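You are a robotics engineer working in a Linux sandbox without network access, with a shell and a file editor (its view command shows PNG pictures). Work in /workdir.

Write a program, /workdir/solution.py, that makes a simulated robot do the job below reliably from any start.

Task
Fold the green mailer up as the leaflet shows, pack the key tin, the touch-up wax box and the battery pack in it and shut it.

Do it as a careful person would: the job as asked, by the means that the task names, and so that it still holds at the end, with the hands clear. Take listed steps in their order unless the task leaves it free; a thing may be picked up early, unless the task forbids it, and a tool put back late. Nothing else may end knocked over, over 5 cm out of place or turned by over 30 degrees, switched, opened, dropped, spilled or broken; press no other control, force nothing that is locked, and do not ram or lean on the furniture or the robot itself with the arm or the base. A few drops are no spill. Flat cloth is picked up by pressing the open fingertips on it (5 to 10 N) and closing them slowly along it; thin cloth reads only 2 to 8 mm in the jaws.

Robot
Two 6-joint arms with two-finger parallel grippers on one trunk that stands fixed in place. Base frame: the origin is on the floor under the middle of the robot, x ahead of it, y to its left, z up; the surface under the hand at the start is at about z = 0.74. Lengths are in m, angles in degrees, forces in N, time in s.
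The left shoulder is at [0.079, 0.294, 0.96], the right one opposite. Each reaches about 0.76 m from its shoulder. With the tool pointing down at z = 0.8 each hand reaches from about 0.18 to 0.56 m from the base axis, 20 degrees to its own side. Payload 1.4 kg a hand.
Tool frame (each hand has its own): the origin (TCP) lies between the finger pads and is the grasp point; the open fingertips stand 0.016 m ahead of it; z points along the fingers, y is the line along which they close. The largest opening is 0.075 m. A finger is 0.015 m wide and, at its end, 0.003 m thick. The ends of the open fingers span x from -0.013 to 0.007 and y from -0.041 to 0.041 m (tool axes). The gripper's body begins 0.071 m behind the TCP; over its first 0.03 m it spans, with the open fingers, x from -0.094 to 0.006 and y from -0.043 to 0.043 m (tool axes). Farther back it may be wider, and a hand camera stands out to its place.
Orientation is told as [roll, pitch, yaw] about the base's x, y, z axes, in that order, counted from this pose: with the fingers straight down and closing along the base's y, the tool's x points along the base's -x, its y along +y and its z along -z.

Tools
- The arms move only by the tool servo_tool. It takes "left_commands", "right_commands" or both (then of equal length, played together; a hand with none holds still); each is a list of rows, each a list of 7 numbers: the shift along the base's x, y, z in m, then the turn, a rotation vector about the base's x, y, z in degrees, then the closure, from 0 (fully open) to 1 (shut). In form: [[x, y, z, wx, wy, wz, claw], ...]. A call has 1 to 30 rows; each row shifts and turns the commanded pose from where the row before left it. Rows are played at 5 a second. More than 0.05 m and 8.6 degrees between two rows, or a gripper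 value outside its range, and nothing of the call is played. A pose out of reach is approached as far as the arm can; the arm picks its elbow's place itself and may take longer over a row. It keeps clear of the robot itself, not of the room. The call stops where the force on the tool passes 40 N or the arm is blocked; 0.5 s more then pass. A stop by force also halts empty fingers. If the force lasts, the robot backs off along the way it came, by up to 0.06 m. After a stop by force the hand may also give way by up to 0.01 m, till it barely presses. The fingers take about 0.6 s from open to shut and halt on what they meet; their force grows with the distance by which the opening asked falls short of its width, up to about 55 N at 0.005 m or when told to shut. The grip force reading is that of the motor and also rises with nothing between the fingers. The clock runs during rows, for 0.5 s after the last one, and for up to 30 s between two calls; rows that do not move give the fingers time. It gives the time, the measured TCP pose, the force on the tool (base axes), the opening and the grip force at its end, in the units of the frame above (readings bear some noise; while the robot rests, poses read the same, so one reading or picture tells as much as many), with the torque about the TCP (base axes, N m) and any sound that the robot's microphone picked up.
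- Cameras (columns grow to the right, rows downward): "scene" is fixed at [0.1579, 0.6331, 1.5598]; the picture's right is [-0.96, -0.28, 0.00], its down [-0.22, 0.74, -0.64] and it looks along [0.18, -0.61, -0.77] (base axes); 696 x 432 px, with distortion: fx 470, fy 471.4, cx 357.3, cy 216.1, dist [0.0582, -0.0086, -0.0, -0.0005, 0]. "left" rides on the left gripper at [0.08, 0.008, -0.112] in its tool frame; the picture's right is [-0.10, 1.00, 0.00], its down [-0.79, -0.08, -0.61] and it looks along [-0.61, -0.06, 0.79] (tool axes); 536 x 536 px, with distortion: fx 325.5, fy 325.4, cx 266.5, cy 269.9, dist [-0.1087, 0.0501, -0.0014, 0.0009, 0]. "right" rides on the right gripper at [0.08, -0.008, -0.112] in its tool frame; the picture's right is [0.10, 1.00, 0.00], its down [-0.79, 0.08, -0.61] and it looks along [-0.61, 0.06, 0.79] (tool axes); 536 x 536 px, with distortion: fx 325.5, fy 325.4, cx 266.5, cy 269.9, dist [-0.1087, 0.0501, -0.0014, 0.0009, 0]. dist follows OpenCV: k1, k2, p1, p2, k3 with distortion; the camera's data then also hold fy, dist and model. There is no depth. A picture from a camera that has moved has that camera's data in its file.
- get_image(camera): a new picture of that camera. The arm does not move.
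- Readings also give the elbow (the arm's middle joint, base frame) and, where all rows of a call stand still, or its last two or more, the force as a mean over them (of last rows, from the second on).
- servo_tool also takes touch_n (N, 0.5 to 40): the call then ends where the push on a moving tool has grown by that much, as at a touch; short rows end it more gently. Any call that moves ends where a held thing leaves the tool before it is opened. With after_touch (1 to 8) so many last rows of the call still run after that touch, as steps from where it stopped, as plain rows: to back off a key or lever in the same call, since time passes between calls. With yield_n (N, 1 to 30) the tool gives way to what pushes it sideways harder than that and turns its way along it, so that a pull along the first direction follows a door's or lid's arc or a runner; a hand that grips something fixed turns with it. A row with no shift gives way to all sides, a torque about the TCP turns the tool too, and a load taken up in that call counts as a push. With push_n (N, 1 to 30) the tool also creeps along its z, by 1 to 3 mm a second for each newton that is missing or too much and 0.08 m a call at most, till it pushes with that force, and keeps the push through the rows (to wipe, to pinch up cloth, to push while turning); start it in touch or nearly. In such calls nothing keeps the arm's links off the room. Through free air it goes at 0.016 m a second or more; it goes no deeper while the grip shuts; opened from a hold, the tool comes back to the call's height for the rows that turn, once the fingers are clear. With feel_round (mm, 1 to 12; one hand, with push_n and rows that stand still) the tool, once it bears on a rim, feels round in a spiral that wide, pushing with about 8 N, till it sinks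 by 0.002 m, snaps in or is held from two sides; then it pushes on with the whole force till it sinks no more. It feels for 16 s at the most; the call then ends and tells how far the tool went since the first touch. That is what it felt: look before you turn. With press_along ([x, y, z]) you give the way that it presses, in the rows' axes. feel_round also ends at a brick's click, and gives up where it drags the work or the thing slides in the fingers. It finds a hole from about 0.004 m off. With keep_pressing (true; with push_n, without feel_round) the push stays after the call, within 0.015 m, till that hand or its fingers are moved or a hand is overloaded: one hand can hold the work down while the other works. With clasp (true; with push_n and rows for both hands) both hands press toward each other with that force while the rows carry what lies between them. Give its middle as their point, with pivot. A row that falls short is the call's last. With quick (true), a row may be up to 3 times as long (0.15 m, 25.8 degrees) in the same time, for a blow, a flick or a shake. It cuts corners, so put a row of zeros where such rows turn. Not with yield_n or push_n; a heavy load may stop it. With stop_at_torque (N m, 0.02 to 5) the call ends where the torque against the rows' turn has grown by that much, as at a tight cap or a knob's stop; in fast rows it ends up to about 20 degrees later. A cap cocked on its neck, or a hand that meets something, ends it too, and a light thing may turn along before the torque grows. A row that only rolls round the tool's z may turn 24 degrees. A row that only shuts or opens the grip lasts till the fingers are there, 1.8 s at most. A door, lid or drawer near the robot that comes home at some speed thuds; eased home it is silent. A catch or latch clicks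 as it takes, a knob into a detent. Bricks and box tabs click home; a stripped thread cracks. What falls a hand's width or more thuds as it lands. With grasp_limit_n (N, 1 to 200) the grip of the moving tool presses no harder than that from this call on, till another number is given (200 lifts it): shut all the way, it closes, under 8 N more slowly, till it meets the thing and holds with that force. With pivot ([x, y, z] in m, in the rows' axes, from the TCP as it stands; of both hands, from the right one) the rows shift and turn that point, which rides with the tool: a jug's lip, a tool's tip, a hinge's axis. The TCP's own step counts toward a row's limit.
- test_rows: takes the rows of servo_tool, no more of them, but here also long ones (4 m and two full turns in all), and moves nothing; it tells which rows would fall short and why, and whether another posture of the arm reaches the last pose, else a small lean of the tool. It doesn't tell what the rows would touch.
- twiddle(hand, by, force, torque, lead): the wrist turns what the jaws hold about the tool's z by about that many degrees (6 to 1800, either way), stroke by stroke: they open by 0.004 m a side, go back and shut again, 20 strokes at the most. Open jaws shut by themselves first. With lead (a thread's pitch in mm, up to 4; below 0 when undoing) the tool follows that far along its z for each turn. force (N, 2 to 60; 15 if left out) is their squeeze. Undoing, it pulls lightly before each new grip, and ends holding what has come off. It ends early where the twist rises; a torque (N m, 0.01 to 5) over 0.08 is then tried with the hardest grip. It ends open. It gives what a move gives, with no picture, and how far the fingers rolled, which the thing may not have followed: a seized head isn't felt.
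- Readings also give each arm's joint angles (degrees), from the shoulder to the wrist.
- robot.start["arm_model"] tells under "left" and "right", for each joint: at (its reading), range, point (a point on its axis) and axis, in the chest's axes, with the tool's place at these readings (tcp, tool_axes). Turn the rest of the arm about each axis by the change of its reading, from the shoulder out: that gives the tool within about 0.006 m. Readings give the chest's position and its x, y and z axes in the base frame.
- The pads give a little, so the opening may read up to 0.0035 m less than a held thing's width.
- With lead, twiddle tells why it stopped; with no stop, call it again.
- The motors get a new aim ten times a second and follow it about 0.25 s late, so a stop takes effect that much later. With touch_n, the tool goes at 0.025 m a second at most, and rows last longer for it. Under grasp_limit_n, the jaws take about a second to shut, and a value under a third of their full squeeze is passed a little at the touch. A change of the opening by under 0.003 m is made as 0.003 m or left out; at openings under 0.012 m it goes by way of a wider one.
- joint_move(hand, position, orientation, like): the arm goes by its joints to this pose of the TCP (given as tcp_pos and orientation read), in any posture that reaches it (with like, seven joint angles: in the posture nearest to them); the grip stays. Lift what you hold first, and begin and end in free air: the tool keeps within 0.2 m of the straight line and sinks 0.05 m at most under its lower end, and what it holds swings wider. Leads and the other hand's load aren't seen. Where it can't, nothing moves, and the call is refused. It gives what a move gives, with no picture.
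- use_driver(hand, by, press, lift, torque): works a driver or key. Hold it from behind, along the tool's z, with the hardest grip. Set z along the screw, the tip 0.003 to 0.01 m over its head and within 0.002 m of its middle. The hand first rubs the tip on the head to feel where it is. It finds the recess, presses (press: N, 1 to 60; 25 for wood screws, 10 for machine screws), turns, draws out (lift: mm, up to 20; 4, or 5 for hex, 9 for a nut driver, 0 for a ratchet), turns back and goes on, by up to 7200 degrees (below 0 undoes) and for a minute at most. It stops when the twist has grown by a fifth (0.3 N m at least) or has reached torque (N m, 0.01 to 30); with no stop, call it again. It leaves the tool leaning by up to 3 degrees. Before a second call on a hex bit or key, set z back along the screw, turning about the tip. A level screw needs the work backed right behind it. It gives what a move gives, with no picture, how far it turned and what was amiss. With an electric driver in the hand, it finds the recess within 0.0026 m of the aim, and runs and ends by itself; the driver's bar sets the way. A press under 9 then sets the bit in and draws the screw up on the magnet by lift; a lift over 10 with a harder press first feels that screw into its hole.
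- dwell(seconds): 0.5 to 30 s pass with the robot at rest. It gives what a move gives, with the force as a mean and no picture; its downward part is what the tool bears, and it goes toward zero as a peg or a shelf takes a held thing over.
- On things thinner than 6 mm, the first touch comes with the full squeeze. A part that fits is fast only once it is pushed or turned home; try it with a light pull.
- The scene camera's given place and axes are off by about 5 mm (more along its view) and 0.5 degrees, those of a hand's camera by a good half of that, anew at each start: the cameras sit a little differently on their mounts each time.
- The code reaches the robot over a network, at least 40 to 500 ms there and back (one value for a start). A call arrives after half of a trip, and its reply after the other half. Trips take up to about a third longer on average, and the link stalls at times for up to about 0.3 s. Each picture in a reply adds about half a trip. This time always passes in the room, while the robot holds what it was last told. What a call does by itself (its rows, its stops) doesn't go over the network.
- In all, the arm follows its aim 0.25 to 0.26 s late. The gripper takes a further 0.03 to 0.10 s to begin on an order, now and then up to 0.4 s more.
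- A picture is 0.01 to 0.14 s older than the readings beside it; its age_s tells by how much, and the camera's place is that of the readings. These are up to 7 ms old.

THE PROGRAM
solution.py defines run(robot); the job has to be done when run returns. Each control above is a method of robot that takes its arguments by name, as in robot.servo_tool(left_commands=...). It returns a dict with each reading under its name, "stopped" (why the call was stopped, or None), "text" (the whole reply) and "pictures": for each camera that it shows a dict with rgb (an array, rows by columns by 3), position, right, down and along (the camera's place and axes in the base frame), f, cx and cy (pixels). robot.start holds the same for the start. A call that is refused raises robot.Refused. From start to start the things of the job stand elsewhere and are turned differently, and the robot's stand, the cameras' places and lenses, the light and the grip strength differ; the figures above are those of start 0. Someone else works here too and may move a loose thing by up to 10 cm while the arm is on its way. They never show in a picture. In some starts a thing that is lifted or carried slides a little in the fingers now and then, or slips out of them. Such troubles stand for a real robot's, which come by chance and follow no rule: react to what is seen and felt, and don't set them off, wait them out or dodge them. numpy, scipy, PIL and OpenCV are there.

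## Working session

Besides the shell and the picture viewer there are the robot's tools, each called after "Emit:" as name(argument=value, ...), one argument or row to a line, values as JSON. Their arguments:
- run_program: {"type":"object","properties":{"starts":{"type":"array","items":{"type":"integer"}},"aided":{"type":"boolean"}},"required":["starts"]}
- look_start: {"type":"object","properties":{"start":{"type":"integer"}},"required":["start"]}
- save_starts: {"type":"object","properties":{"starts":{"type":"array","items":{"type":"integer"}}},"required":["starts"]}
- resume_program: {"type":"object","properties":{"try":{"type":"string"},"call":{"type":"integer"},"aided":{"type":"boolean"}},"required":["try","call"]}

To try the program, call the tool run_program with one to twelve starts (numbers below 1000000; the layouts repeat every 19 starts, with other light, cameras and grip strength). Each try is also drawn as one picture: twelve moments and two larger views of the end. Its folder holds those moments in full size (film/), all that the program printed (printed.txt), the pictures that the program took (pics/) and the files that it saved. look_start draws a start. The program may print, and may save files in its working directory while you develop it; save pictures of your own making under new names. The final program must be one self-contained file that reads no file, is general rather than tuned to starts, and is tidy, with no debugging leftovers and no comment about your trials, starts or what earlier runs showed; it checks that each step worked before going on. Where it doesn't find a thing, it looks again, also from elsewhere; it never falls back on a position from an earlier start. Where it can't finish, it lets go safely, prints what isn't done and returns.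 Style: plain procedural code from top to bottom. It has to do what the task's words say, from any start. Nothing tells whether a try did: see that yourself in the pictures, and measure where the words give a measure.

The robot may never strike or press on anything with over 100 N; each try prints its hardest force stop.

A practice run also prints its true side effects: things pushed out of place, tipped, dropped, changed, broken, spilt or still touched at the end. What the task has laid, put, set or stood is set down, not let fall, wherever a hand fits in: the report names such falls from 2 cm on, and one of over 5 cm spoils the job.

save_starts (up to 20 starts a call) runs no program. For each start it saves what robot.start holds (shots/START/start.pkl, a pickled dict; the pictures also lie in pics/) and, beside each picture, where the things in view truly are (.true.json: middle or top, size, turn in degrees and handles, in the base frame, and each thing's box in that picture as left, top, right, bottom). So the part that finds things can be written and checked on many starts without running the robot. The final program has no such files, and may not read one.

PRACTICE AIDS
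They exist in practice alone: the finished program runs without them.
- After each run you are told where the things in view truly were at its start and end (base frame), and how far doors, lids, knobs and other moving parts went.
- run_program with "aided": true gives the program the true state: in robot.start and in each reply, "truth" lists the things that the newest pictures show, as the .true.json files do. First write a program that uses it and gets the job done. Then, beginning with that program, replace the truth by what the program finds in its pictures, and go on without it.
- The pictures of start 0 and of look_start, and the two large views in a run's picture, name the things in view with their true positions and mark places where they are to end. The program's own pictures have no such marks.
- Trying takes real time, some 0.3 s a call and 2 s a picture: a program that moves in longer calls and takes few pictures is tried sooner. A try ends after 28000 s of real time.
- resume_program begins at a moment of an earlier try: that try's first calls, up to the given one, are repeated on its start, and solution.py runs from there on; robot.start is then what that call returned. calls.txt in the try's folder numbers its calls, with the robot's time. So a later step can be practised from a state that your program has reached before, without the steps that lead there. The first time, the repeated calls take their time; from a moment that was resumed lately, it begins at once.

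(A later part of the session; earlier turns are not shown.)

```bash
cd /workdir; cat src/f_fold.py
```

```text
# ---------------------------------------------------------------- folding

PALM = vec(6, 0, -71)


def spot(h, x, y, z):
    """A point for the left hand, as it is for the left hand or mirrored for the right one."""
    return vec(x, y * SIDE[h], z)


def slide(h, points, R, tip=TIP, step=30.0, **options):
    return glide(h, [at(point, R, tip) for point in points], step, **options)


def hover(h, point, R):
    """Brings the shut fingers over a point of the mailer. Gives the tool axes, leaned as far as the arm needs."""
    R = mailer_frame()[1].T @ leaned(h, at(point, R))[1]
    swing(h, at(point + vec(-30, 0, 95), R), 0)
    return R


def press(h, point, R, force):
    point = vec(*point[:2], CARD + 3)
    glide(h, [at(point + vec(-14, 0, 37), R), at(point + 9 * UP, R)]
          + [pushing(h, point, R, -UP * force * k) for k in (0, 0.15, 0.4, 0.7, 1)], 20)
    say(h)
    if tip_place(h)[2] > 22:
        raise Trouble("the %s hand could not press the mailer down" % h)
    may_have_moved(3, 1)


def hold(h, point, R, force=22.0):
    """Presses the mailer onto the table with the shut fingers."""
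    R = hover(h, point, R)
    confirm(h)
    press(h, point, R, force)
    return R


def ease_off(h, *shifts):
    """Takes the push off the tool and moves it on by these shifts in the mailer's frame."""
    p, R = true_pose(h)
    glide(h, [(p, R)] + [(p + mailer_frame()[1] @ shift, R) for shift in shifts], 20)


def back_out(h, distance=90.0):
    p, R = true_pose(h)
    glide(h, [(p + 2 * UP, R), (p + 10 * UP - distance * R[:, 2], R)], 25)


def slide_blank(goal):
    """Slides the flat blank to the goal under the fingers of both hands."""
    start = S.x[PLACE].copy()
    points = {h: spot(h, np.clip(365 - (start[0] + goal[0]) / 2, -40, 95), 74, CARD + 3) for h in HANDS}
    axes = {h: hold(h, points[h], upright(h, 10, 14), 13) for h in HANDS}
    poses = {h: [] for h in HANDS}
    for k in np.linspace(0, 1, 9)[:-1]:
        S.x[PLACE] = start + (goal - start) * k
        before = {h: at(points[h], axes[h])[0] for h in HANDS}
        S.x[PLACE] = start + (goal - start) * (k + 0.125)
        for h in HANDS:
            way = mailer_frame()[1].T @ unit(at(points[h], axes[h])[0] - before[h])
            poses[h].append(pushing(h, points[h], axes[h], 4 * way - 13 * UP))
    play({h: line(h, poses[h], 60) for h in HANDS})
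    say('left'); say('right')
    play({h: line(h, [true_pose(h), (true_pose(h)[0] + 70 * UP, true_pose(h)[1])]) for h in HANDS})
    may_have_moved(15, 5)


def pry(h, edge, out, length, R, finger, top, preload=25.0, gap=46.0):
    """Presses one pad against the edge of a flat panel and carries the edge up by friction, which leaves the
    panel standing open a little."""
    tip = pad(finger, gap)
    swing(h, at(edge + 8 * out + 60 * UP, R, tip), gap)
    slide(h, [edge + 8 * out + 14 * UP], R, tip)
    may_have_moved(1.5, 0.5)
    confirm(h)
    slide(h, [edge + 5 * out + 5 * UP, edge + 5 * out - 4 * UP], R, tip, 5)
    say(h, tip)
    slide(h, [edge + out * (5 - (preload + 5) * k / 6) + UP * (k / 2 - 4) for k in range(1, 7)], R, tip)
    say(h, tip)
    path = [edge - out * preload + UP * z for z in np.arange(-0.3, 3.5, 0.7)]
    path += [edge + out * (length * (np.cos(a * RAD) - 1) - preload) + UP * length * np.sin(a * RAD)
             for a in np.linspace(6, top, 13)]
    slide(h, path, R, tip)
    say(h, tip); peek(h)
    ease_off(h, 0.6 * length * out - 0.1 * length * UP, 0.6 * length * out + 30 * UP)
    may_have_moved(5, 2)


def raise_handle(h):
    """Bends up the inner wall of one side, while the other hand holds the blank next to it."""
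    swing(h, far_pose(h))
    hold(OTHER[h], spot(h, 16, 118, 0), sided(h, ry(-5) @ rx(40) @ DOWN), 15)
    pry(h, spot(h, 0, 229.6, 0), spot(h, 0, 1, 0), 65, sided(h, rx(-16) @ DOWN), SIDE[h], 65)
    expect(h + " top", 2, 2)
    look(h, {h + " inner": (-3, 50)})
    back_out(OTHER[h])


def take_handle(h):
    """Stands the inner wall upright between the jaws and grips it."""
    R, outer = sided(h, rx(-25) @ DOWN), pad(SIDE[h], OPENING)
    end = on_panel(h + " inner", spot(h, 0, 229.6, 0))
    start = spot(h, 22, abs(end[1]) + 12, 0)
    swing(h, at(start + 80 * UP, R, outer), OPENING)
    slide(h, [start + 8 * UP], R, outer)
    glide(h, [(*at(spot(h, 22, y, z), R, pad(SIDE[h], gap)), gap) for y, z, gap in ((202, 9, 50), (178, 15, 10))], 8)
    set_gap(h, 0, grasp_limit_n=200)
    expect(h + " top", 20, 12)
    expect(h + " inner", 45, 12)


def tilted(point, tilt, pivot=-122.0):
    """A point of the blank, when the blank is tilted up about a line across it."""
    return vec(pivot, 0, 0) + ry(-tilt) @ (point - vec(pivot, 0, 0))


def handle_pose(h, tilt, slope=65):
    """The hand's pose on the handle, for a tilt of the blank and a slope of the handle."""
    R = sided(h, rx(slope - 90) @ DOWN)
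    return at(tilted(spot(h, 22, 166.5, 3) - 16 * R[:, 2], tilt), ry(-tilt) @ R)


def move_by_handle(h, goal, tilt):
    """Slides the mailer to the goal by the gripped wall and tilts its far end up on the way."""
    start, poses = S.x[PLACE].copy(), []
    for k in np.linspace(0.1, 1, 10):
        S.x[PLACE] = start + (goal - start) * k
        poses.append(handle_pose(h, tilt * k))
    glide(h, poses, 12)


def drop_handle(h, tilt):
    p, R = handle_pose(h, tilt, 45)
    glide(h, [(p, R), (p, R, 20), (p - 15 * R[:, 2], R, 40), (p - 80 * R[:, 2], R)], 12)
    expect(h + " top", 2, 2)
    expect(h + " inner", 33, 5)


def lid_axes(h, point, slope):
    """Tool axes with which the flat side of the shut fingers lies under the lid."""
    spin = max(min(slope - 90, 0), -np.interp(point[2], (55, 115), (5, 65)))
    return sided(h, rz(5) @ rx(-np.interp(slope, (90, 122, 145), (75, 58, 34))) @ DOWN @ rz(spin))


def lid_pose(h, point, slope):
    return at(point, lid_axes(h, point, slope))


def polar(h, hinge, slope, radius, y):
    """A point at this slope and distance from a hinge across the blank."""
    return spot(h, hinge + radius * np.cos(slope * RAD), y, HALF_CARD + radius * np.sin(slope * RAD))


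def across(h, back, aside):
    """Tool axes with the jaws closing along the mailer's x, leaning toward the robot and to the hand's side."""
    return sided(h, ry(-back) @ rx(-aside) @ rz(-90) @ DOWN)


def prop_lid(h, goal):
    """Brings the blank to the goal and leaves it tilted, with its lid on the other hand's fingers."""
    o = OTHER[h]
    take_handle(h)
    move_by_handle(h, goal, 32)
    say(h); peek(h)
    swing(o, lid_pose(o, spot(o, 140, 182, 100), 90), 0)
    glide(o, [lid_pose(o, spot(o, x, y, z), 28) for x, y, z in ((142, 175, 72), (148, 68, 72), (135, 68, 115), (128, 68, 140))], 15)
    say(o); peek('scene')
    drop_handle(h, 32)
    peek('scene')


def crease_front(h):
    """Holds the front wall down while the other hand lifts all the rest."""
    o = OTHER[h]
    point = spot(h, -92, 30, 0)
    press(h, point, hover(h, point, across(h, 14, 12)), 22)
    peek(h, 'scene')
    glide(o, [lid_pose(o, polar(o, -59, a, 235, 68), a + 10) for a in range(36, 85, 6)], 15)
    say(o); peek('scene')
    glide(o, [lid_pose(o, polar(o, -59, a, 235, 68), a + 10) for a in range(78, 29, -6)], 20)
    back_out(h, 80)
    peek('scene')


def crease_moment(angle, rest=0.0):
    """What the crease of the front or back wall takes to be bent to an angle from where it rests, in N mm.
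    Far over, the ears bear on the side walls and add to it."""
    return 10.5 * np.clip(angle - rest, 0, 20 + 0.38 * (angle - 20)) + np.interp(angle, (138, 150), (0, 250))


def press_base(h):
    """Presses the tilted base flat, which bends the back wall up over the other hand's fingers."""
    point = spot(h, -16, 45, 0)
    press(h, point, hover(h, point, across(h, 24, 20)), 22)
    may_have_moved(10, 3)
    expect("back", 52, 6)
    expect("front", 36, 4)
    expect("lid", 6, 4)
    expect(OTHER[h] + " wing", 10, 6)


def slope_of(h, hinge, tip=TIP):
    x, _, z = tip_place(h, tip)
    return np.arctan2(z - 7, x - hinge) / RAD


def sweep_lid(h, first, most, last):
    """Pushes the lid over the base from behind, and lets it come back."""
    def pose(a, moment):
        radius = np.interp(a, (60, 105, 122, 138), (135, 120, 90, 54))
        point = polar(h, 59, a + np.interp(a, (118, 138), (3, -6)), radius, 60)
        way = ry(-a) @ vec(-np.interp(a, (110, 140), (0, 0.3)), 0, 1)
        return pushing(h, point, lid_axes(h, point, a), way * moment / radius)

    glide(h, [pose(a, crease_moment(a, first - 10)) for a in np.arange(most, first, -4)[::-1]], 14)
    say(h, tag=f'{slope_of(h, 59):.0f}'); peek('scene')
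    for more in (250, 500):
        if most > 140 and slope_of(h, 59) < most - 2:
            glide(h, [pose(most, crease_moment(most) + more)], 4)
            say(h, tag=f'{slope_of(h, 59):.0f}'); peek('scene')
    glide(h, [pose(a, 0.6 * crease_moment(a, 0.62 * (most - 20))) for a in np.arange(last, most, 7)[::-1]], 20)


def press_handle(h):
    R = sided(h, rx(-25) @ DOWN)
    glide(h, [pushing(h, spot(h, 22, 166.5, 3) - 16 * R[:, 2], R, -UP * force) for force in (0, 8, 16, 24)], 12)


def fold_back(h, most):
    """Sweeps the lid far over the base with the other hand, so that the back wall springs back to upright."""
    o = OTHER[h]
    sweep_lid(o, angle("back"), 102, 42)
    expect("back", 51, 6)
    expect("lid", 2, 3)
    back_out(h, 80)
    may_have_moved(3, 1)
    look(h)
    take_handle(h)
    press_handle(h)
    say(h); peek(h)
    sweep_lid(o, 51, most, 66)
    may_have_moved(3, 1)
    expect("lid", 4, 6)
    expect(o + " wing", 3, 4)
    look(h, {"back": (60, 110)})
    glide(o, [at(polar(o, 59, 62, 135, 185), lid_axes(o, 110 * UP, 90))], 18)
    drop_handle(h, 0)


def fold_front(h, most):
    """Sweeps the front wall far over the base, so that it springs back to upright."""
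    o, start, R, tip = OTHER[h], angle("front"), across(h, 20, 33), pad(-SIDE[h], 30)

    def pose(a, moment, away=0.0):
        radius = np.interp(a, (70, 160), (53, 47))
        point = polar(h, -59, 180 - a, radius, 45) if a > 70 else polar(h, -59, 180 - a, 63, 48) + 10 * R[:, 2]
        normal = vec(np.sin(a * RAD), 0, np.cos(a * RAD))
        return pushing(h, point - normal * HALF_CARD - vec(away, 0, 0), R, normal * moment / radius, tip)

    hold(o, spot(o, 25, 55, 0), across(o, 16, 30), 25)
    p, axes = pose(start, 0, 14)
    swing(h, (p + 60 * UP, axes), 30)
    look(h)
    glide(h, [pose(start, 0, 14)] + [pose(a, crease_moment(a, start)) for a in np.linspace(start, most, 21)], 12)
    expect("front", 85, 5)
    say(h, tip, f'{180 - slope_of(h, -59, tip):.0f}'); peek(h)
    p, axes = pose(72, 0, 6)
    glide(h, [pose(a, 0.6 * crease_moment(a, 90)) for a in np.linspace(most - 10, 80, 8)] + [(p, axes), (p + 60 * UP, axes)], 14)
    may_have_moved(6, 2)
    look(h, {"front": (40, 110)})
    back_out(o)


def upright(h, back=25.0, aside=0.0):
    """Tool axes with the jaws closing along the mailer's y, leaning away from the lid and to the hand's side."""
    return sided(h, rx(-aside) @ ry(-back) @ DOWN)


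def fold_ears(h, most, enough):
    """Sweeps the two ears of one side far in, so that they spring back to about square. The finger's height
    keeps the wall short of upright meanwhile, or the ear would dig into the card below it."""
    for wall, s, back, aside in (("front", -1, 10, 36), ("back", 1, 20, 51)):
        ear = "%s %s ear" % (h, wall)
        if angle(ear) >= enough:
            continue

        def pose(e, force, slope, radius=45.0, away=0.0):
            angles = {ear: e, wall: slope}
            point, behind = (on_panel(ear, spot(h, s * 89, 95.1 + radius, -d - away), angles) for d in (7, 8))
            R = across(h, back, np.interp(e, (60, 115), (aside, 33)))
            return pushing(h, point, R, (point - behind) * force)

        start, slope = min(angle(ear), 0), angle(wall)
        p, axes = pose(start, 0, slope, 75, 19 + 7 * s)
        swing(h, (p + 50 * UP, axes), 0)
        glide(h, [(p, axes), pose(start, 0, slope, 46, 18 + 5 * s)], 14)
        glide(h, [pose(e, np.interp(e - start, (0, 25), (0, 4)), np.interp(e, (20, 80), (87, 80)))
                  for e in np.linspace(start, most, 15)], 12)
        say(h); peek(h)
        expect(ear, 75, 8)
        p, axes = pose(62, 0, 84, 44, 6)
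        glide(h, [pose(e, np.interp(e, (80, most), (0, 3)), 86) for e in np.linspace(most - 12, 72, 6)]
              + [(p, axes), (p + spot(h, -15, 20, 70), axes)], 14)
        may_have_moved(3, 1)
        peek(h)
        look(h, {ear: (45, 105)})


def press_ear(h, wall):
    """Grips an ear and presses it down, which stands its wall upright."""
    s, ear = 1 if wall == "back" else -1, "%s %s ear" % (h, wall)

    def pose(slope, force, e=86, back=0.0):
        R, angles = upright(h, 29 + s * (slope - 70) / 2, 4), {wall: slope, ear: e}
        return pushing(h, on_panel(ear, spot(h, s * 88, 139, 0), angles) - back * R[:, 2], R, -UP * force)

    start = angle(wall)
    glide(h, [(*pose(start, 0, 78, 55), 36), pose(start, 0, 78, 25), pose(start, 0, 80)], 20)
    set_gap(h, 0, grasp_limit_n=30)
    glide(h, [pose(a, force) for a, force in zip(np.linspace(start, 92, 5), (0, 3, 6, 9, 11))], 8)
    say(h); peek(h)


def let_go(h, gap=36.0, distance=50.0):
    p, R = true_pose(h)
    glide(h, [(p, R), (p, R, gap), (p, R), (p + distance * UP, R)], 25)


def roll_pose(h, y, z, roll, gap, inward=0.0, up=0.0):
    R = upright(h, np.interp(y, (100, 180), (42, 24)), roll)
    return (*pushing(h, spot(h, 24, y, z), R, spot(h, 0, -inward, up), pad(-SIDE[h], gap)), gap)


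def raise_side(h):
    """Raises a side wall from under its outer crease and turns its inner half loosely over the ears."""
    glide(h, [roll_pose(h, *row) for row in (
        (170, 30, 45, 0, 1, 1), (157, 51, 42, 0, 1, 1), (143, 67, 40, 20, 1, 1),
        (112, 86, 40, 60), (85, 98, 40, 75), (61, 99, 39, 75), (55, 84, 31, 62), (53, 66, 16, 54), (53, 58, 8, 50))], 8)


def reach_under(h, y):
    swing(h, roll_pose(h, 245, 70, 45, 0)[:2], 0)
    glide(h, [roll_pose(h, 243, 12, 45, 0), roll_pose(h, 190, 9, 45, 0), roll_pose(h, y, 11, 45, 0)], 14)


def lock_side(h):
    """Pinches the two halves of a side wall together and presses their ridge down with the gripper's palm,
    till the tabs click into their slots."""
    S.clicks = 0
    glide(h, [roll_pose(h, *row) for row in ((55, 48, 0, 46), (62, 38, 0, 39), (74, 31, 0, 28), (82, 28, 0, 22))], 5)
    say(h); peek(h)
    set_gap(h, 0, grasp_limit_n=200)
    say(h); peek(h)
    if S.clicks < 2:
        set_gap(h, 0, grasp_limit_n=7)
    for force in (0, 14, 24, 31, 37, 43, 49):
        if S.clicks > 1 or not glide(h, [pushing(h, spot(h, -39, 95.5, 66), upright(h, 46), -UP * force, PALM)], 6):
            break
        say(h, PALM); peek(h)
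    for name in ("outer", "top", "inner", "front ear", "back ear"):
        expect(h + " " + name, 90, 0.5)
    for wall in ("front", "back"):
        expect(wall, 87.5, 1)
    may_have_moved(4, 2)


def side_grip(h, tilt=0.0, force=0.0, above=0.0):
    """The hand's pose on a locked side wall, when the box is tilted about that wall's foot."""
    R, foot = upright(h, 28), spot(h, 0, 99.7, 0)
    lean = sided(h, rx(-tilt))
    return pushing(h, foot + lean @ (spot(h, 5, 95, 26 + above) - foot), lean @ R, -UP * force)


def take_side(h):
    swing(h, side_grip(h, above=80), 40)
    confirm(h)
    glide(h, [side_grip(h, above=55), side_grip(h)], 20)
    set_gap(h, 0, grasp_limit_n=40)


def shift_box(h, goal):
    """Slides the folded box to the goal by one of its side walls."""
    take_side(h)
    start, poses = S.x[PLACE].copy(), []
    for k in np.linspace(0, 1, 6):
        S.x[PLACE] = start + (goal - start) * k
        poses.append(side_grip(h))
    glide(h, poses, 12)
    let_go(h, 36, 70)
    may_have_moved(4, 2)


def roll_first_side(h):
    o = OTHER[h]
    hold(o, spot(o, 0, 40, 0), upright(o, 25, 5))
    reach_under(h, 178)
    raise_side(h)
    say(h); peek(h)
    back_out(o, 100)
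    press_ear(o, "front")
    let_go(o)
    press_ear(o, "back")
    lock_side(h)
    let_go(o, 36, 70)
    let_go(h, 36, 70)


def roll_second_side(h):
    """The other hand tips the box by the finished side wall, so that this one gets under the flat one."""
    o = OTHER[h]
    take_side(o)
    glide(o, [side_grip(o, tilt) for tilt in (5, 10, 15, 20)], 10)
    reach_under(h, 168)
    glide(o, [side_grip(o, tilt) for tilt in (15, 10, 5, 0)] + [side_grip(o, 0, 12)], 10)
    raise_side(h)
    say(h); peek(h)
    lock_side(h)
    let_go(h, 36, 70)
    let_go(o, 36, 70)
```

```bash
cd /workdir; cat src/g_pack.py src/h_close.py src/z_run.py
```

```text
# ---------------------------------------------------------------- moving and packing the things

GRIP_HEIGHT = 6.5
PACKING_LEANS = (27, 18, 35)
ALL_LEANS = PACKING_LEANS + (8, 45, -4, -16, -26)


def list_things():
    """Each thing with its size, its colour, and its place across the box with the hand's roll there."""
    return [SimpleNamespace(name=name, size=size, ways_to_lie=[size], colour=colour, slot=slot, roll=roll, place=None)
            for name, size, colour, slot, roll in (("key tin", (70, 42, 16), "red", 48, 8),
                                                   ("touch-up wax box", (85, 32, 16), "red", -52, -8),
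                                                   ("battery pack", (52, 30, 18), "yellow", -4, 0))]


def footprint(size, places):
    return placed(block(*(np.linspace(-0.5, 0.5, 4) * length for length in size[:2]), (0,)), np.atleast_2d(places))


def clearance(h, pose):
    """About how far the hand and the arm are from the standing parts of the mailer."""
    card = card_points(S.x, 12)
    card = card[card[:, 2] > TABLE + 12]
    hulls = [ConvexHull(part).equations for part in arm_parts(h, arm_angles(h, *pose)[0], OPENING)[:7]]
    return min((card @ faces[:, :3].T + faces[:, 3]).max(1).min(initial=99) for faces in hulls)


def grip_pose(place, size, lean):
    R = rz(place[2]) @ ry(-lean) @ DOWN
    return vec(*place[:2], TABLE + max(GRIP_HEIGHT, size[2] - 14)) - R @ TIP, R


def room_for(h, place, size, lean):
    p, R = grip_pose(place, size, lean)
    return min(ease(h, (p, R)), ease(h, (p + 80 * UP, R)), clearance(h, (p, R)) - 8)


def best_grip(h, place, size, leans):
    """The room that the best grip on a thing leaves the hand, with that grip's way round and lean."""
    grips = [(room_for(h, place + [0, 0, half_turn], size, lean), half_turn, lean) for half_turn in (0, 180) for lean in leans]
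    return max(grips, key=lambda grip: min(grip[0], 9) + grip[0] / 50 - abs(grip[2] - 27) / 10)


def hand_for(thing):
    return "left" if thing.place[1] > np.clip(S.x[1], -20, 20) else "right"


def look_closely(h, thing):
    """Corrects a thing's place from the hand over it. Tells how far it lay from where it was taken to be."""
    before = thing.place
    if not spot_thing([take(h)], thing, before, 130, 0.45):
        raise Trouble("the %s is not where it was" % thing.name)
    thing.place[2] = before[2] + (thing.place[2] - before[2] + 90) % 180 - 90
    return np.linalg.norm(thing.place - before)


def pull_closer(h, thing):
    """Draws a thing that can't be gripped where it lies toward an easier place, under the shut fingers."""
    way = vec(S.x[0] + 120, S.x[1] + 260 * SIDE[h], 0) - vec(*thing.place[:2], 0)
    way = unit(way + [-1, 0, 0]) * 65
    R = rz(np.arctan2(thing.place[1] - 300 * SIDE[h], thing.place[0] - 60) / RAD) @ ry(-10) @ DOWN
    top = lambda: vec(*thing.place[:2], TABLE + thing.size[2] + 1)
    R = leaned(h, (top() - R @ TIP, R))[1]
    swing(h, (top() - R @ [0, 0, 120], R), OPENING)
    look_closely(h, thing)
    origin, axes = mailer_frame()
    glide(h, [(top() + 15 * UP - R @ [0, 0, 35], R, 0)] + [
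        pushing(h, in_mailer_frame(top() + k * way), axes.T @ R, (pull * unit(way) - force * UP) @ axes)
        for k, pull, force in ((0, 0, 0), (0, 0, 5), (0, 0, 10), (0.1, 3, 10), (1, 3, 10))], 10)
    say(h)
    back_out(h)
    thing.place = thing.place + 0.8 * way
    set_gap(h, OPENING)
    look_closely(h, thing)


def pick(h, thing, leans):
    """Takes a thing across its width and lifts it clear of the others. Gives the hand's lean."""
    for _ in range(6):
        room, half_turn, lean = best_grip(h, thing.place, thing.size, leans)
        if room < 3:
            pull_closer(h, thing)
            continue
        thing.place[2] += half_turn
        p, R = grip_pose(thing.place, thing.size, lean)
        swing(h, (p + 80 * UP, R), OPENING)
        if look_closely(h, thing) < 12:
            break
    else:
        raise Trouble("the %s can't be gripped where it lies" % thing.name)
    p, R = grip_pose(thing.place, thing.size, lean)
    glide(h, [(p + 30 * UP, R, min(thing.size[1] + 30, OPENING)), (p, R)], 15)
    set_gap(h, 0, grasp_limit_n=25)
    say(h)
    S.carried = thing
    carry(h, line(h, [(p + 40 * UP, R)], 15))
    return lean


def carry(h, rows):
    """Moves with a thing in the jaws, and checks that it is still there."""
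    thing, done = S.carried, play({h: rows})
    if abs(S.reply[h + "_finger_gap"] * 1000 + 1 - thing.size[1]) > 5:
        length, width, height = thing.ways_to_lie[0]
        thing.ways_to_lie[1:] = (length, height, width), (width, height, length)
        S.carried = None
        raise Trouble("the %s is not held" % thing.name)
    if not done:
        raise Trouble("the hand was stopped with the %s" % thing.name)


def release(h):
    set_gap(h, S.carried.size[1] + 8)
    S.carried = None


def in_the_way(size, places, route):
    """Which places of a thing the blank touches on its route, or the hands at their work on it."""
    points = footprint(size, places)
    hit = np.zeros(points.shape[:2], bool)
    for start, end in zip(route, route[1:]):
        for place in np.linspace(start, end, 8):
            x, y, _ = np.moveaxis((points - [*place[:2], 0]) @ rz(place[2]), -1, 0)
            lid = end is not route[-1] or np.array_equal(place, start)
            hit |= (np.abs(y) < np.interp(x, (-137, -136, -76, -75, 75, 76, 235, 236, 305, 306),
                                          (-1, 164, 164, 244, 244, 164, 156, 100, 100, -1))) & (lid | (x < 165))
    for place, right in zip(route[1:], (0, -305)):
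        x, y, _ = np.moveaxis(points - [*place[:2], 0], -1, 0)
        hit |= (np.abs(x - 8) < 48) & (right < y) & (y < 305)
    return hit.any(1)


def free_place(h, thing, lean, route):
    """The nearest place on bare table at which a thing is out of the way and easy to take again."""
    places = block(np.arange(330, 591, 10.0), route[-1][1] + SIDE[h] * np.arange(205, 381, 10.0), (0,))
    points = footprint(vec(*thing.size) + 16, places)
    beyond = np.maximum(S.table.min(0) - points, points - S.table.max(0))[..., :2].max((1, 2))
    cost = np.linalg.norm(places[:, :2] - thing.place[:2], axis=1) + 6 * np.maximum(beyond, 0)
    cost += 2000 * in_the_way(thing.size, places, route)
    for other in S.things:
        if other is not thing:
            apart = np.abs(footprint(other.size, other.place)[0, :, None, :2] - places[:, :2]) - vec(*thing.size[:2]) / 2
            cost += 40 * np.maximum(-(apart - [14, 30]).max(2).min(0), 0)
    total, cover = shown_at(S.views, [shot.rgb[..., 0] for shot in S.views], points)
    brightness = total / np.maximum(cover, 1e-3)
    cost += 60 * ((brightness < 0.35 * np.median(brightness)) & (cover > 0.9)).sum(1)
    for place in places[np.argsort(cost)]:
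        if min(room_for(h, place, thing.size, a) for a in (lean, 27)) > 6:
            return place
    raise Trouble("there is no room for the %s" % thing.name)


def set_aside(thing, route):
    h = hand_for(thing)
    lean = pick(h, thing, ALL_LEANS)
    place = free_place(h, thing, lean, route)
    p, R = grip_pose(place, thing.size, lean)
    carry(h, arc(h, (p + 40 * UP, R)))
    carry(h, line(h, [(p + z * UP, R) for z in (25, 12, 6, 2, -2)]))
    release(h)
    thing.place = place
    glide(h, [(p + 25 * UP, R), (p + 80 * UP, R, OPENING)], 20)
    look_closely(h, thing)


def is_packed(thing):
    x, y, _ = in_mailer_frame(vec(*thing.place[:2], TABLE))
    return abs(x) < 50 and abs(y) < 80


def pack(thing):
    h = hand_for(thing)
    swing(OTHER[h], far_pose(OTHER[h]))
    if best_grip(h, thing.place, thing.size, PACKING_LEANS)[0] < 5:
        set_aside(thing, [S.x[PLACE]])
    lean = pick(h, thing, PACKING_LEANS)
    R = rx(thing.roll) @ ry(-max(lean, 26)) @ DOWN
    point = vec(2, thing.slot, CARD + max(GRIP_HEIGHT, thing.size[2] - 14) + thing.size[1] / 2 * abs(np.sin(thing.roll * RAD)))
    p, axes = true_pose(h)
    out = max(265 - abs(in_mailer_frame(p)[1]), 0)
    carry(h, line(h, [(p + mailer_frame()[1] @ spot(h, 0, out, 0), axes)]))
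    carry(h, arc(h, at(spot(h, -15, 250, 55), R)))
    carry(h, line(h, [at(spot(h, -20, 170, 98), R), at(vec(-20, thing.slot, 98), R)]))
    look(h)
    carry(h, line(h, [at(point + vec(-8, 0, 62), R), at(point + 12 * UP, R)], 20))
    carry(h, line(h, [at(point - 2 * UP, R)], 5))
    say(h)
    release(h)
    slide(h, [point + 25 * UP, vec(-20, thing.slot * 0.8, 95)], R, step=25)
    origin, axes = mailer_frame()
    thing.place = vec(*(origin + axes @ point)[:2], S.x[2])
    set_gap(h, OPENING)
    spot_thing([take(h)], thing, thing.place, 60, 0.45)
    slide(h, [spot(h, -25, 200, 115)], R)


# ---------------------------------------------------------------- shutting

def sideways(h, away=0.0):
    """Tool axes for the jaws to go round the standing lid from the side. Farther off, the tool turns a little
    to spare the wrist."""
    return sided(h, rz(2 + away / 9)) @ across(h, 0, 65 - away / 12)


def lid_grip(h, away=0.0):
    return at(on_panel("lid", spot(h, 176, 68, 0)) - away * sideways(h)[:, 2], sideways(h, away))


def hold_lid(h):
    """Pinches the lid across the flat wing."""
    swing(h, lid_grip(h, 100), 40)
    look(h)
    glide(h, [lid_grip(h, 85), lid_grip(h)], 20)
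    set_gap(h, 0, grasp_limit_n=200)
    say(h); peek(h)


def release_lid(h, gap):
    p, R = true_pose(h)
    glide(h, [(p, R), (p, R, gap), (p - 70 * R[:, 2], R)], 20)


def wrap(h, panel, hinge, out, length, reach, before_pinch=None):
    """Pushes a wing or the flap forward round its crease with one finger, till it lies between the jaws with
    the lid, and pinches the two flat together, so that it springs back to about square."""
    R, tip = sideways(h), lambda gap: pad(-SIDE[h], gap)

    def pose(a, gap, radius=reach, away=0.0, share=1.0):
        angles = {panel: a}
        point, behind = (on_panel(panel, hinge + radius * out - d * UP, angles)
                         for d in (away + 2 + 3 * np.cos(a * RAD / 2) ** 2, 99))
        return (*pushing(h, point, R, unit(point - behind) * share * crease_moment(a) * length / 190 / radius, tip(gap)), gap)

    p, axes, _ = pose(0, 58, reach, 19, 0)
    swing(h, (p - 70 * axes[:, 2], mailer_frame()[1] @ sideways(h, 110)), 58)
    look(h)
    glide(h, [pose(0, 58, reach, 19, 0)], 20)
    glide(h, [pose(a, 58) for a in range(0, 91, 9)], 12)
    say(h, tip(58)); peek(h)
    glide(h, [pose(a, reach * np.sin(a * RAD) + 8) for a in range(99, 136, 9)], 12)
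    say(h, tip(46)); peek(h)
    if before_pinch:
        before_pinch()
    glide(h, [(*at(on_panel("lid", hinge - 0.72 * reach * out + (gap / 2 - 6) * UP), R), gap) for gap in (38, 30, 22, 14)], 12)
    set_gap(h, 8, grasp_limit_n=200)
    say(h); peek(h)
    expect(panel, 95, 6)


def unwrap(h, way):
    """Opens the jaws round the lid and a folded panel, which springs back, and draws the hand off."""
    p, R = true_pose(h)
    forward = mailer_frame()[1] @ vec(-1, 0, 0)
    glide(h, [(p, R)] + [(p + forward * (gap / 2 - 6), R, gap) for gap in (14, 34, 54, 72)]
          + [(p + 30 * forward + mailer_frame()[1] @ way, R)], 20)


def fold_flap(h):
    o = OTHER[h]
    hold_lid(o)
    wrap(h, "flap", spot(h, 236.3, 20, 0), vec(1, 0, 0), 165, 42, lambda: release_lid(o, 12))
    unwrap(h, spot(h, 0, 50, 60))


def fold_wing(h):
    wrap(h, h + " wing", spot(h, 166, 87.2, 0), spot(h, 0, 1, 0), 105, 36)


def fold_wings():
    """One hand holds the lid while the other folds its wing, and then by that wing's pinch."""
    hold_lid("right")
    fold_wing("left")
    release_lid("right", 40)
    fold_wing("right")
    for h in HANDS:
        unwrap(h, spot(h, 0, 110, 20))


def lid_push(h, slope, force):
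    """The hand's pose with its shut fingers on the back of the lid."""
    angles = {"lid": slope}
    point, behind = (on_panel("lid", spot(h, 210, 18, -d - np.interp(slope, (0, 25), (12, 5))), angles) for d in (0, 1))
    return pushing(h, point, across(h, np.interp(slope, (0, 50), (0, 10)), 42), unit(point - behind) * force)


def flap_push(h, slope, flap, force):
    """The hand's pose with its shut fingers on the face of the flap."""
    angles = {"lid": slope, "flap": flap}
    point, behind = (on_panel("flap", spot(h, 262, 22, -d), angles) for d in (5, 6))
    return pushing(h, point, across(h, 28, 45), unit(point - behind) * force)


def shut_lid(h):
    """Lowers the lid with one hand. The other first backs the box, then pushes the flap in behind the front wall."""
    o = OTHER[h]
    R = across(o, 28, 45)

    def lower(*slopes):
        glide(h, [lid_push(h, a, crease_moment(a) / 88) for a in slopes], 12)
        say(h); peek(h, o)

    swing(o, at(spot(o, -90, 70, 100), R), 0)
    look(o)
    glide(o, [at(spot(o, -78, 22, 45), R), pushing(o, spot(o, -64, 22, 42), R, vec(2, 0, 0))], 15)
    p, axes = lid_push(h, -6, 0)
    swing(h, (p - 70 * axes[:, 2], axes), 0)
    look(h)
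    glide(h, [(p, axes)], 20)
    lower(*range(0, 49, 6))
    glide(o, [at(spot(o, x, 22, z), R) for x, z in ((-85, 50), (-90, 100))]
          + [flap_push(o, 48, flap, force) for flap, force in ((75, 0), (92, 0), (98, 2), (102, 4))], 12)
    say(o); peek(h, o)
    for slopes in ((52, 56, 60), (63, 66, 69)):
        play({h: line(h, [lid_push(h, a, 7) for a in slopes]), o: line(o, [flap_push(o, a, 102, 4) for a in slopes])})
        say(h); say(o); peek(h, o)
    ease_off(o, vec(-15, 0, 3), spot(o, -45, 60, 50))
    lower(73, 77, 81, 86, 90)
    for force in (12, 20):
        glide(h, [lid_push(h, 91, force)], 5)
        say(h); peek(h, o)
    ease_off(h, 10 * UP, 70 * UP)
    peek(h, o)


# ---------------------------------------------------------------- the job

def withdraw():
    """Sets down what is carried, and takes both hands off the mailer."""
    for h in HANDS:
        S.aim[h] = read_pose(S.reply, h)
        p, R = S.aim[h]
        if S.carried and S.gap[h] == 0 and S.reply[h + "_finger_gap"] > 0.01:
            play({h: steps((p, R, 0), (vec(*p[:2], TABLE + 20), R, 0), 10)}, touch_n=8)
            release(h)
            p, R = S.aim[h]
        if p[2] < TABLE + 200:
            gap = max(S.gap[h], S.reply[h + "_finger_gap"] * 1000 + 18)
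            away = 50 * UP - 50 * R[:, 2] if R[2, 2] < -0.6 else -90 * R[:, 2]
            play({h: [(p, R, gap)] * 3 + steps((p, R, gap), (p + away, R, gap), 20)})
    S.carried = None


def achieve(aim, is_done, step, check, tries=3):
    """Does a step and checks it, till its aim is reached."""
    for attempt in range(tries + 1):
        if is_done():
            stage(aim)
            return
        if attempt < tries:
            try:
                step(attempt)
            except Trouble as trouble:
                print("%s: %s" % (aim, trouble))
                withdraw()
                may_have_moved(8, 3)
            check()
    raise Trouble(aim)


def near(goal, shift, yaw):
    return np.linalg.norm(S.x[:2] - goal[:2]) < shift and abs(S.x[2] - goal[2]) < yaw


def make_room(goal):
    """Sets aside the things that lie in the way, and squares the blank up on the table."""
    squared = vec(np.clip(S.x[0], 295, goal[0]), goal[1], 0)

    def blocking():
        return [thing for thing in S.things if in_the_way(thing.size, thing.place, (S.x[PLACE], squared, goal))]

    def clear(attempt):
        for thing in blocking():
            set_aside(thing, (S.x[PLACE], squared, goal))

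    def check():
        find_things(S.things)
        track(S.views[:1])

    check()
    S.table = np.vstack([card_points(S.x, 12)] + [footprint(thing.size, thing.place)[0] for thing in S.things])
    achieve("making room round the mailer", lambda: not blocking(), clear, check, 5)
    achieve("squaring the blank up", lambda: near(squared, 18, 6), lambda attempt: slide_blank(squared), survey, 4)


def fold_walls(goal):
    h, o = "left", "right"
    achieve("bending a side up to hold it by", lambda: angle(h + " inner") > 15, lambda attempt: raise_handle(h),
            lambda: survey({h + " inner": (-3, 50)}))

    def raise_back(attempt):
        prop_lid(h, goal)
        crease_front(h)
        press_base(h)
        fold_back(h, 159)

    achieve("raising the back wall", lambda: angle("back") > 68, raise_back,
            lambda: survey({"back": (0, 110), "front": (0, 60)}), 1)
    achieve("raising the front wall", lambda: angle("front") > 68, lambda attempt: fold_front(h, 153 + 3 * attempt),
            lambda: survey({"front": (20, 110)}))


def fold_sides():
    for h in ("right", "left"):
        ears = h + " front ear", h + " back ear"

        def fold(attempt):
            hold(OTHER[h], spot(h, 0, -40, 0), upright(OTHER[h], 27, 10))
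            fold_ears(h, 142 + 4 * attempt, 60)
            back_out(OTHER[h])

        achieve("folding the %s ears in" % h, lambda: min(map(angle, ears)) >= 60, fold,
                lambda: survey({ear: (-5, 105) for ear in ears}))
    for h, roll in (("right", roll_first_side), ("left", roll_second_side)):
        achieve("locking the %s side" % h, lambda: angle(h + " outer") > 80, lambda attempt: roll(h),
                lambda: survey({h + " outer": (0, 94)}), 1)


def pack_things():
    find_things(S.things)
    for thing in S.things:
        achieve("packing the " + thing.name, lambda: is_packed(thing), lambda attempt: pack(thing),
                lambda: is_packed(thing) or find_things([thing]), 4)
    survey()


def shut_box():
    goal = vec(380, 8, 0)
    achieve("squaring the box up", lambda: near(goal, 18, 5), lambda attempt: shift_box("right", goal), survey)
    achieve("folding the flap", lambda: angle("flap") > 75, lambda attempt: fold_flap("left"),
            lambda: survey({"flap": (0, 120)}))
    wings = "left wing", "right wing"
    achieve("folding the wings", lambda: min(map(angle, wings)) > 80, lambda attempt: fold_wings(),
            lambda: survey({wing: (0, 120) for wing in wings}), 1)
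    achieve("shutting the lid", lambda: angle("lid") > 84, lambda attempt: shut_lid("left"),
            lambda: survey({"lid": (-10, 94)}), 1)


def run(robot):
    begin(robot)
    S.things = list_things()
    try:
        find_mailer(vec(370, 0, 0), vec(230, 260, 180))
        for h in HANDS:
            learn_arm(h)
        goal = vec(np.clip(S.x[0] - 15, 390, 405), np.clip(S.x[1], 20, 50), 0)
        make_room(goal)
        fold_walls(goal)
        fold_sides()
        pack_things()
        shut_box()
        print("The mailer is folded, packed and shut.")
    except (Trouble, robot.Refused) as trouble:
        print("Not done: %s, and what comes after it." % trouble)
        withdraw()
```

```bash
cd /workdir; cat src/dry.py src/dry_hooks.py; ls dev runs | head -120; cat dev/ov.py dev/rp.py
```

```text
"""kinematic dry run of solution.py with clearance log.  dry.py START [-c] [-v]"""
import sys,pickle,json,os,runpy,io,contextlib,traceback,numpy as np
from scipy.spatial import cKDTree,ConvexHull
from scipy.spatial.transform import Rotation
LOW={}
def main(n,coll,verbose):
    os.makedirs('/tmp/dry',exist_ok=True); os.chdir('/tmp/dry')
    g=runpy.run_path('/workdir/solution.py')['run'].__globals__; S=g['S']; H=g['HANDS']; g['DEV'].pics=False; g['DEV'].dry=True
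    st=pickle.load(open(f'/workdir/shots/{n}/start.pkl','rb')); T={}
    for c in ['scene','left','right']:
        for t in json.load(open(f'/workdir/shots/{n}/pics/000_{c}.true.json'))['things']: T[t['name']]=t
    g['DEV'].T=T; m=T['green mailer']; log={}; snaps={}
    def bx(x,y,z,d=9):
        G=np.stack(np.meshgrid(*[np.linspace(a,b,max(2,int(abs(b-a)/d)+1)) for a,b in (x,y,z)],indexing='ij'),-1)
        k=np.ones(G.shape[:3],bool); k[1:-1,1:-1,1:-1]=False; return G[k]
    def local(h,gap):
        out={}
        for s,nm in((1,'f+'),(-1,'f-')):
            P=[]
            for z in np.r_[np.arange(16,-20,-3.),np.arange(-20,-72,-5.)]:
                x0=np.interp(-z,[-16,40,66],[-6,-50,-94]); t=np.interp(-z,[-16,0,45,66],[2.5,6,22,22])
                for x in np.linspace(x0,6,max(3,int((6-x0)/7))): P+=[(x,s*gap/2,z),(x,s*(gap/2+t*np.interp(x,[-94,-20],[.5,1])),z)]
            out[nm]=np.array(P)
        a=np.radians(np.arange(0,360,20)); s=g['SIDE'][h]
        out['body']=np.vstack([bx((-94,6),(-45,45),(-101,-71))]+[np.c_[-44+31*np.cos(a),31*np.sin(a),a*0+z] for z in range(-105,-200,-12)])
        out['cam']=np.vstack([bx((76,102),(-13+8*s,13+8*s),(-134,-108)),bx((-14,80),(-6,6),(-130,-118))])
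        return out
    cache={}
    def cloud(h,p,R,gap):
        k=(h,round(gap/2)); cache.setdefault(k,None)
        if cache[k] is None: cache[k]=local(h,2*k[1])
        C={a:b@R.T+p for a,b in cache[k].items()}; q=g['arm_angles'](h,p,R)[0]; _,_,P,ax=g['arm_chain'](h,q); w=p-R@[44,0,166.3]; tb=g['tube']
        C['wrist']=np.vstack([tb(w-30*g['SIDE'][h]*ax[4],w+90*g['SIDE'][h]*ax[4],30),tb(w,P[3],34)]); C['fore']=np.vstack([tb(P[3],(P[2]+P[3])/2,38),tb(P[2],(P[2]+P[3])/2,40)]); return C
    def pd(P,V):
        E=np.roll(V,-1,0)-V; d=P[:,None,:2]-V
        t=np.clip((d*E).sum(-1)/(E*E).sum(-1),0,1); e=np.linalg.norm(d-t[...,None]*E,axis=-1).min(1)
        z=np.abs(P[:,2])-1.4
        return np.where(g['inside'](P[:,:2],V),z,np.hypot(e,np.maximum(z,0)))
    def where():
        fs=[f for f in traceback.extract_stack() if f.filename.endswith('solution.py') and f.name not in('f','play','_play','glide','swing','set_gap','run','<dictcomp>','slide','hop','press','hold')] or [f for f in traceback.extract_stack() if f.name=='run']
        return '>'.join(f.name for f in fs[:-1][-1:])+'>'+fs[-1].name+'['+fs[-1].line[:34]+']'
    class F:
        start=dict(st,truth=list(T.values())); t=0; calls=0; Refused=KeyboardInterrupt
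        pose={h:g['read_pose'](st,h) for h in H}; gap={h:75. for h in H}
        def rep(s):
            r={k:v for k,v in st.items() if k!='pictures'}; r['time']=round(s.t,1); s.calls+=1; r['stopped']=None
            for h in H:
                p,R=s.pose[h]; low=min((p+R@[x,y*s.gap[h]/2,16])[2] for x in(-6,6) for y in(-1,1))
                r[h+'_tcp_pos']=list((p+[0,0,max(0,741.5-low)])/1000); r[h+'_orientation']=list(Rotation.from_matrix(R@g['DOWN']).as_euler('xyz',degrees=True)); r[h+'_finger_gap']=max(s.gap[h],S.carried.size[1] if getattr(S,'carried',0) else 0)/1000; r[h+'_contact_force']=[0,0,20*(low<747.5)]
            return r
        def servo_tool(s,**k):
            rows={h:np.array(k[h+'_commands']) for h in H if h+'_commands' in k}; tag=where(); L=log.setdefault(tag,{})
            for i in range(len(next(iter(rows.values())))):
                s.t+=.2
                for h,a in rows.items():
                    assert len(a)<=30 and np.linalg.norm(a[i,:3])<.05 and np.linalg.norm(a[i,3:6])<8.6
                    p,R=s.pose[h]; s.pose[h]=p+a[i,:3]*1000,g['turn'](a[i,3:6])@R; s.gap[h]=75*(1-a[i,6])
                    sp=g['arm_angles'](h,*s.pose[h])[1]
                    if sp<4: L[h[0]+' range']=min(L.get(h[0]+' range',99),sp)
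                if not coll: continue
                C={h:cloud(h,*s.pose[h],s.gap[h]) for h in H}; x=S.x.copy()
                for h in rows:
                    P=np.vstack(list(C[h].values())); P=P[P[:,2]<740+34]-[x[0],x[1],740]
                    if len(P): LOW.setdefault(tag,[]).append(P)
                for h in H:
                    near=[(np.linalg.norm(p-s.pose[h][0]),k) for k,(hh,p,a) in enumerate(g['DEV'].marks) if hh==h]
                    if near and min(near)[0]<10 and any(w in tag for w in('sweep','fold_front','fold_ears','press_ear','wrap','shut','lower')):
                        for nm,v in g['DEV'].marks[min(near)[1]][2].items(): x[g['ANGLE'][nm]]=v
                Fr=g['panel_frames'](x)
                def put(k,d,lim):
                    if d<lim:
                        if d<L.get(k,99)-.5: snaps[tag+' '+k]=(C,Fr)
                        L[k]=min(L.get(k,99),d)
                d,j=cKDTree(np.vstack(list(C['left'].values()))).query(np.vstack(list(C['right'].values())),distance_upper_bound=40); i2=d.argmin()
                if d[i2]<32:
                    nm=lambda h,i:np.repeat(list(C[h]),[len(v) for v in C[h].values()])[i]
                    put(f"l.{nm('left',j[i2])}~r.{nm('right',i2)}",d[i2],32)
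                for h in rows:
                    for k2,P in C[h].items():
                        put(f'{h[0]}.{k2}/plate',np.hypot(np.maximum(P[:,0]-165,0),np.maximum(np.maximum(P[:,2]-845,800-P[:,2]),0)).min(),16)
                        if k2[0]!='f' or k2=='fore': put(f'{h[0]}.{k2}/table',P[:,2].min()-740,22)
                        if coll>1 or k2 not in('f+','f-'):
                            for nm,V in zip(g['NAMES'],g['OUTLINES']):
                                t,R=Fr[nm]; Q=(P-t)@R; Q=Q[np.abs(Q[:,2])<12]
                                if len(Q): put(f'{h[0]}.{k2}/{g["short"](nm)}',pd(Q,V).min(),8 if k2 not in('f+','f-') else 3)
            s.t+=.7; return s.rep()
        def dwell(s,seconds): s.t+=seconds; return s.rep()
        def get_image(s,camera): return {'pictures':{camera:st['pictures'][camera]},'time':s.t}
    g['DEV'].quiet=True
    def track(shot,unsure=None):
        for k,(a,b) in (unsure or {}).items():
            S.x[g['ANGLE'][k]]={'inner':33,'back':82,'front':80 if b>70 else 36,'ear':75,'outer':90,'flap':97,'wing':95,'lid':90}[k.split()[-1]]
        S.found=np.full(17,50); S.shown=np.full(17,55); return .9
    g['track']=track; g['match_mailer']=lambda *a:(np.array([m['centre'][0]*1000,m['centre'][1]*1000,m['yaw']+90]),1); g['find_fingertips']=lambda s:True; g['peek']=lambda *a,**k:None
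    def spot_thing(shots,thing,*a):
        if thing.place is None: t=T[thing.name]; thing.place=np.array([t['centre'][0]*1000,t['centre'][1]*1000,t['yaw']])
        else: thing.place=thing.place.copy()
        return True
    g['spot_thing']=spot_thing
    ld=g['load']
    def load(robot,f,*a):
        ld(robot,f,*a); F.pose=dict(S.aim); F.gap=dict(S.gap); S.x[19:]=0; S.reply=robot.rep()
    g['load']=load
    if os.path.exists('/workdir/src/dry_hooks.py'): exec(open('/workdir/src/dry_hooks.py').read(),g)
    f=F(); buf=io.StringIO()
    try:
        with contextlib.redirect_stdout(buf): g['run'](f)
        print(n,'dry ok',round(f.t),f.calls)
    except Exception as e:
        tb=traceback.extract_tb(e.__traceback__); print(n,repr(e),[(x.name,x.lineno) for x in tb if x.filename.endswith('solution.py')],tb[-1].line[:100])
    if verbose: print(buf.getvalue())
    else: print(''.join(l+'\n' for l in buf.getvalue().splitlines() if 'ot done' in l or ': ' in l or 'DRY' in l),end='')
    for tag,L in log.items():
        if L: print('  ',tag,' '.join(f'{k}:{v:.0f}' for k,v in L.items()))
    if '-l' in sys.argv:
        np.save('/tmp/low.npy',np.vstack([p for P in LOW.values() for p in P]))
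        for tag,P in LOW.items():
            P=np.vstack(P); P=P[np.abs(P[:,1])>140]
            if len(P): print('LOW',tag,P.min(0).round(),P.max(0).round())
    want=[x[2:] for x in sys.argv if x.startswith('-p')]
    if want:
        import cv2,re; rows=[]
        for w in want:
            k=[k for k in snaps if re.search(w,k)][0]; C,Fr=snaps[k]; o,A=g['mailer_frame'](); views=[]
            for ax,c in (((1,0),(0,-10)),((0,2),(-10,140)),((1,2),(0,140))):
                im=np.full((330,480,3),255,np.uint8); sg=-1 if ax[0]==1 else 1
                px=lambda P:np.rint(np.c_[240+sg*(((P-o)@A)[:,ax[0]]-c[0]),165-(((P-o)@A)[:,ax[1]]-c[1])]).astype(np.int32)
                for nm,V in zip(g['NAMES'],g['OUTLINES']): cv2.polylines(im,[px(Fr[nm][0]+V@Fr[nm][1][:,:2].T)],True,(0,150,0),1)
                for h in H:
                    for part,P in C[h].items():
                        for Q in ([P] if part not in('body','wrist') else [P[:-144],P[-144:]] if part=='body' else [P[:60],P[60:]]): cv2.polylines(im,[cv2.convexHull(px(Q))],True,(200,0,0) if h=='left' else (0,0,200),1)
                cv2.putText(im,k[-40:] if not views else 'XYZ'[ax[0]]+'XYZ'[ax[1]],(3,12),0,.45,(0,0,0)); views.append(im)
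            rows.append(np.hstack(views))
        cv2.imwrite('/workdir/v/a.png',np.vstack(rows))
a=sys.argv[1:]
for n in (range(19) if a[0]=='all' else map(int,a[0].split(','))): main(n,2 if '-f' in a else '-c' in a,'-v' in a)
import sys as _sys
DEV.marks=[]
def pushing(h,point,R,force,tip=TIP):
    p=at(point,R,tip); L=_sys._getframe(1).f_locals; L2=_sys._getframe(2).f_locals; fn=_sys._getframe(1).f_code.co_qualname.split('.')[0]
    ang={'sweep_lid':lambda:{'back':L['a']},'fold_front':lambda:{'front':L['a']},'fold_ears':lambda:{L2['ear']:L['e']}}.get(fn)
    if 'angles' in L and isinstance(L['angles'],dict): DEV.marks.append((h,p[0],dict(L['angles'])))
    elif ang and np.linalg.norm(force)>0: DEV.marks.append((h,p[0],ang()))
    return p

if os.environ.get('SOFT'):
    def aim_for(h,pose):
        sp=arm_angles(h,*pose)[1]
        if sp<4:
            import traceback; k='>'.join(f.name for f in traceback.extract_stack() if f.filename.endswith('solution.py') and f.name not in('run','line','arc','glide','swing','slide'))+' '+h[0]
            DEV.reach[k]=min(DEV.reach.get(k,9),round(sp))
        return arm_pose(h,arm_angles(h,*pose)[0])
    DEV.reach={}
    import atexit; atexit.register(lambda:print('   REACH',DEV.reach))

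_sa,_pc,_sb=set_aside,pull_closer,slide_blank
def set_aside(t,*a):
    p=t.place.copy(); _sa(t,*a); print('DRY aside',t.name[:3],p.round(),t.place.round())
def pull_closer(h,t):
    p=t.place.copy(); _pc(h,t); print('DRY pull',t.name[:3],p.round(),t.place.round())
dev:
base.py
cal0.py
calfit.pkl
crops.py
dry.py
e1.py
e2.py
e3.py
e4.py
e5.py
e6.py
e7.py
f_fold_pinchlift.py
fit0.py
flat.py
geo.py
kin.py
mk.sh
move.py
ortho.npy
ov.py
rect.py
rp.py
sheet.py
t.py
thing_test.py
tops.py

runs:
002_start3
003_start3
004_start14
004_start3
004_start8
005_start8
006_start3
007_start3
008_start3
009_start3
010_start3
011_start3
012_start3
013_start3
014_start3
015_start3
016_start3
017_start3
018_start0
018_start10
018_start13
018_start3
019_start3
020_start3
021_start3
022_start3
023_start3
024_start3
025_start3
026_start3
027_start3
028_start3
029_start3
030_start3
031_start3
032_start3
033_start3
034_start3
035_start3
036_start3
037_start3
038_start3
039_start3
040_start3
041_start3
042_start3
043_start3
044_start3
045_start3
046_start3
047_start3
048_start3
049_start3
050_start3
051_start3
052_start3
053_start3
054_start3
055_start3
056_start3
057_start3
058_start3
059_start18
059_start3
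import sys,cv2,numpy as np,glob
run=glob.glob(f'/workdir/runs/{sys.argv[1]}*')[0]; ims=[]
H=int(sys.argv[3]) if len(sys.argv)>3 else 400
for k in sys.argv[2].split(','):
    if k[0]=='p':
        f=sorted(glob.glob(f'{run}/pics/*{int(k[1:]):03d}_*.png'))[0]; im=cv2.imread(f); im=(255*(im/255)**.75).astype(np.uint8)
        if 'scene' not in f: im=im[::-1,::-1][100:].copy()
    elif k[0]=='f': im=cv2.imread(sorted(glob.glob(f'{run}/film/*'))[int(k[1:])])
    else: im=cv2.imread(f'{run}/o{int(k):03d}.jpg')
    im=cv2.resize(im,(int(im.shape[1]*H/im.shape[0]),H),interpolation=cv2.INTER_AREA); cv2.putText(im,k,(4,16),0,.55,(0,255,255),2); ims.append(im)
C=int(sys.argv[4]) if len(sys.argv)>4 else 3
rows=[np.hstack(ims[i:i+C]) for i in range(0,len(ims),C)]; W=max(r.shape[1] for r in rows)
cv2.imwrite('/workdir/v/a.png',np.vstack([np.pad(r,((0,0),(0,W-r.shape[1]),(0,0))) for r in rows]))
"""replay helpers"""
import sys; sys.path.insert(0,'/workdir/src')
from geo import *
import pickle,glob
def restore(run,k):
    run=glob.glob(f'/workdir/runs/{run}*')[0]
    x0,c0,seen,reply,sh,unsure,truth=pickle.load(open(f'{run}/o{k:03d}.pkl','rb'))
    S.reply=reply; shots=[]
    for name,lens,q,gap in sh:
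        S.x,S.cov,S.seen_at=x0.copy(),c0.copy(),dict(seen)
        s=g['_make']({'pictures':{name:lens}},name); s.q,s.gap=q,gap; S.x,S.cov,S.seen_at=x0.copy(),c0.copy(),dict(seen); s.clear=clear_view(s); shots.append(s)
    T={TN[n[13:]]:t['now'] for n,t in truth.items() if n[13:] in TN and 'now' in t}; m=truth.get('green mailer')
    return shots,unsure,T,(np.array([m['centre'][0]*1000,m['centre'][1]*1000,m['yaw']+90]) if m else None)
def report(tag,q,T,m,lim=3.5):
    print(tag,f'q{q:.2f} {S.found.sum():.0f}/{S.shown.sum():.0f}',np.round(S.x[:3]-m).astype(int) if m is not None else '',' '.join(f'{short(n)}={angle(n):.0f}/{v:.0f}' for n,v in T.items() if abs(angle(n)-v)>lim))
def show(shots,f='/workdir/v/a.png',scale=1.5):
    ims=[overlay(s,scale) for s in shots]; H=max(i.shape[0] for i in ims)
    cv2.imwrite(f,np.hstack([np.pad(i,((0,H-i.shape[0]),(0,0),(0,0))) for i in ims])[...,::-1])
```

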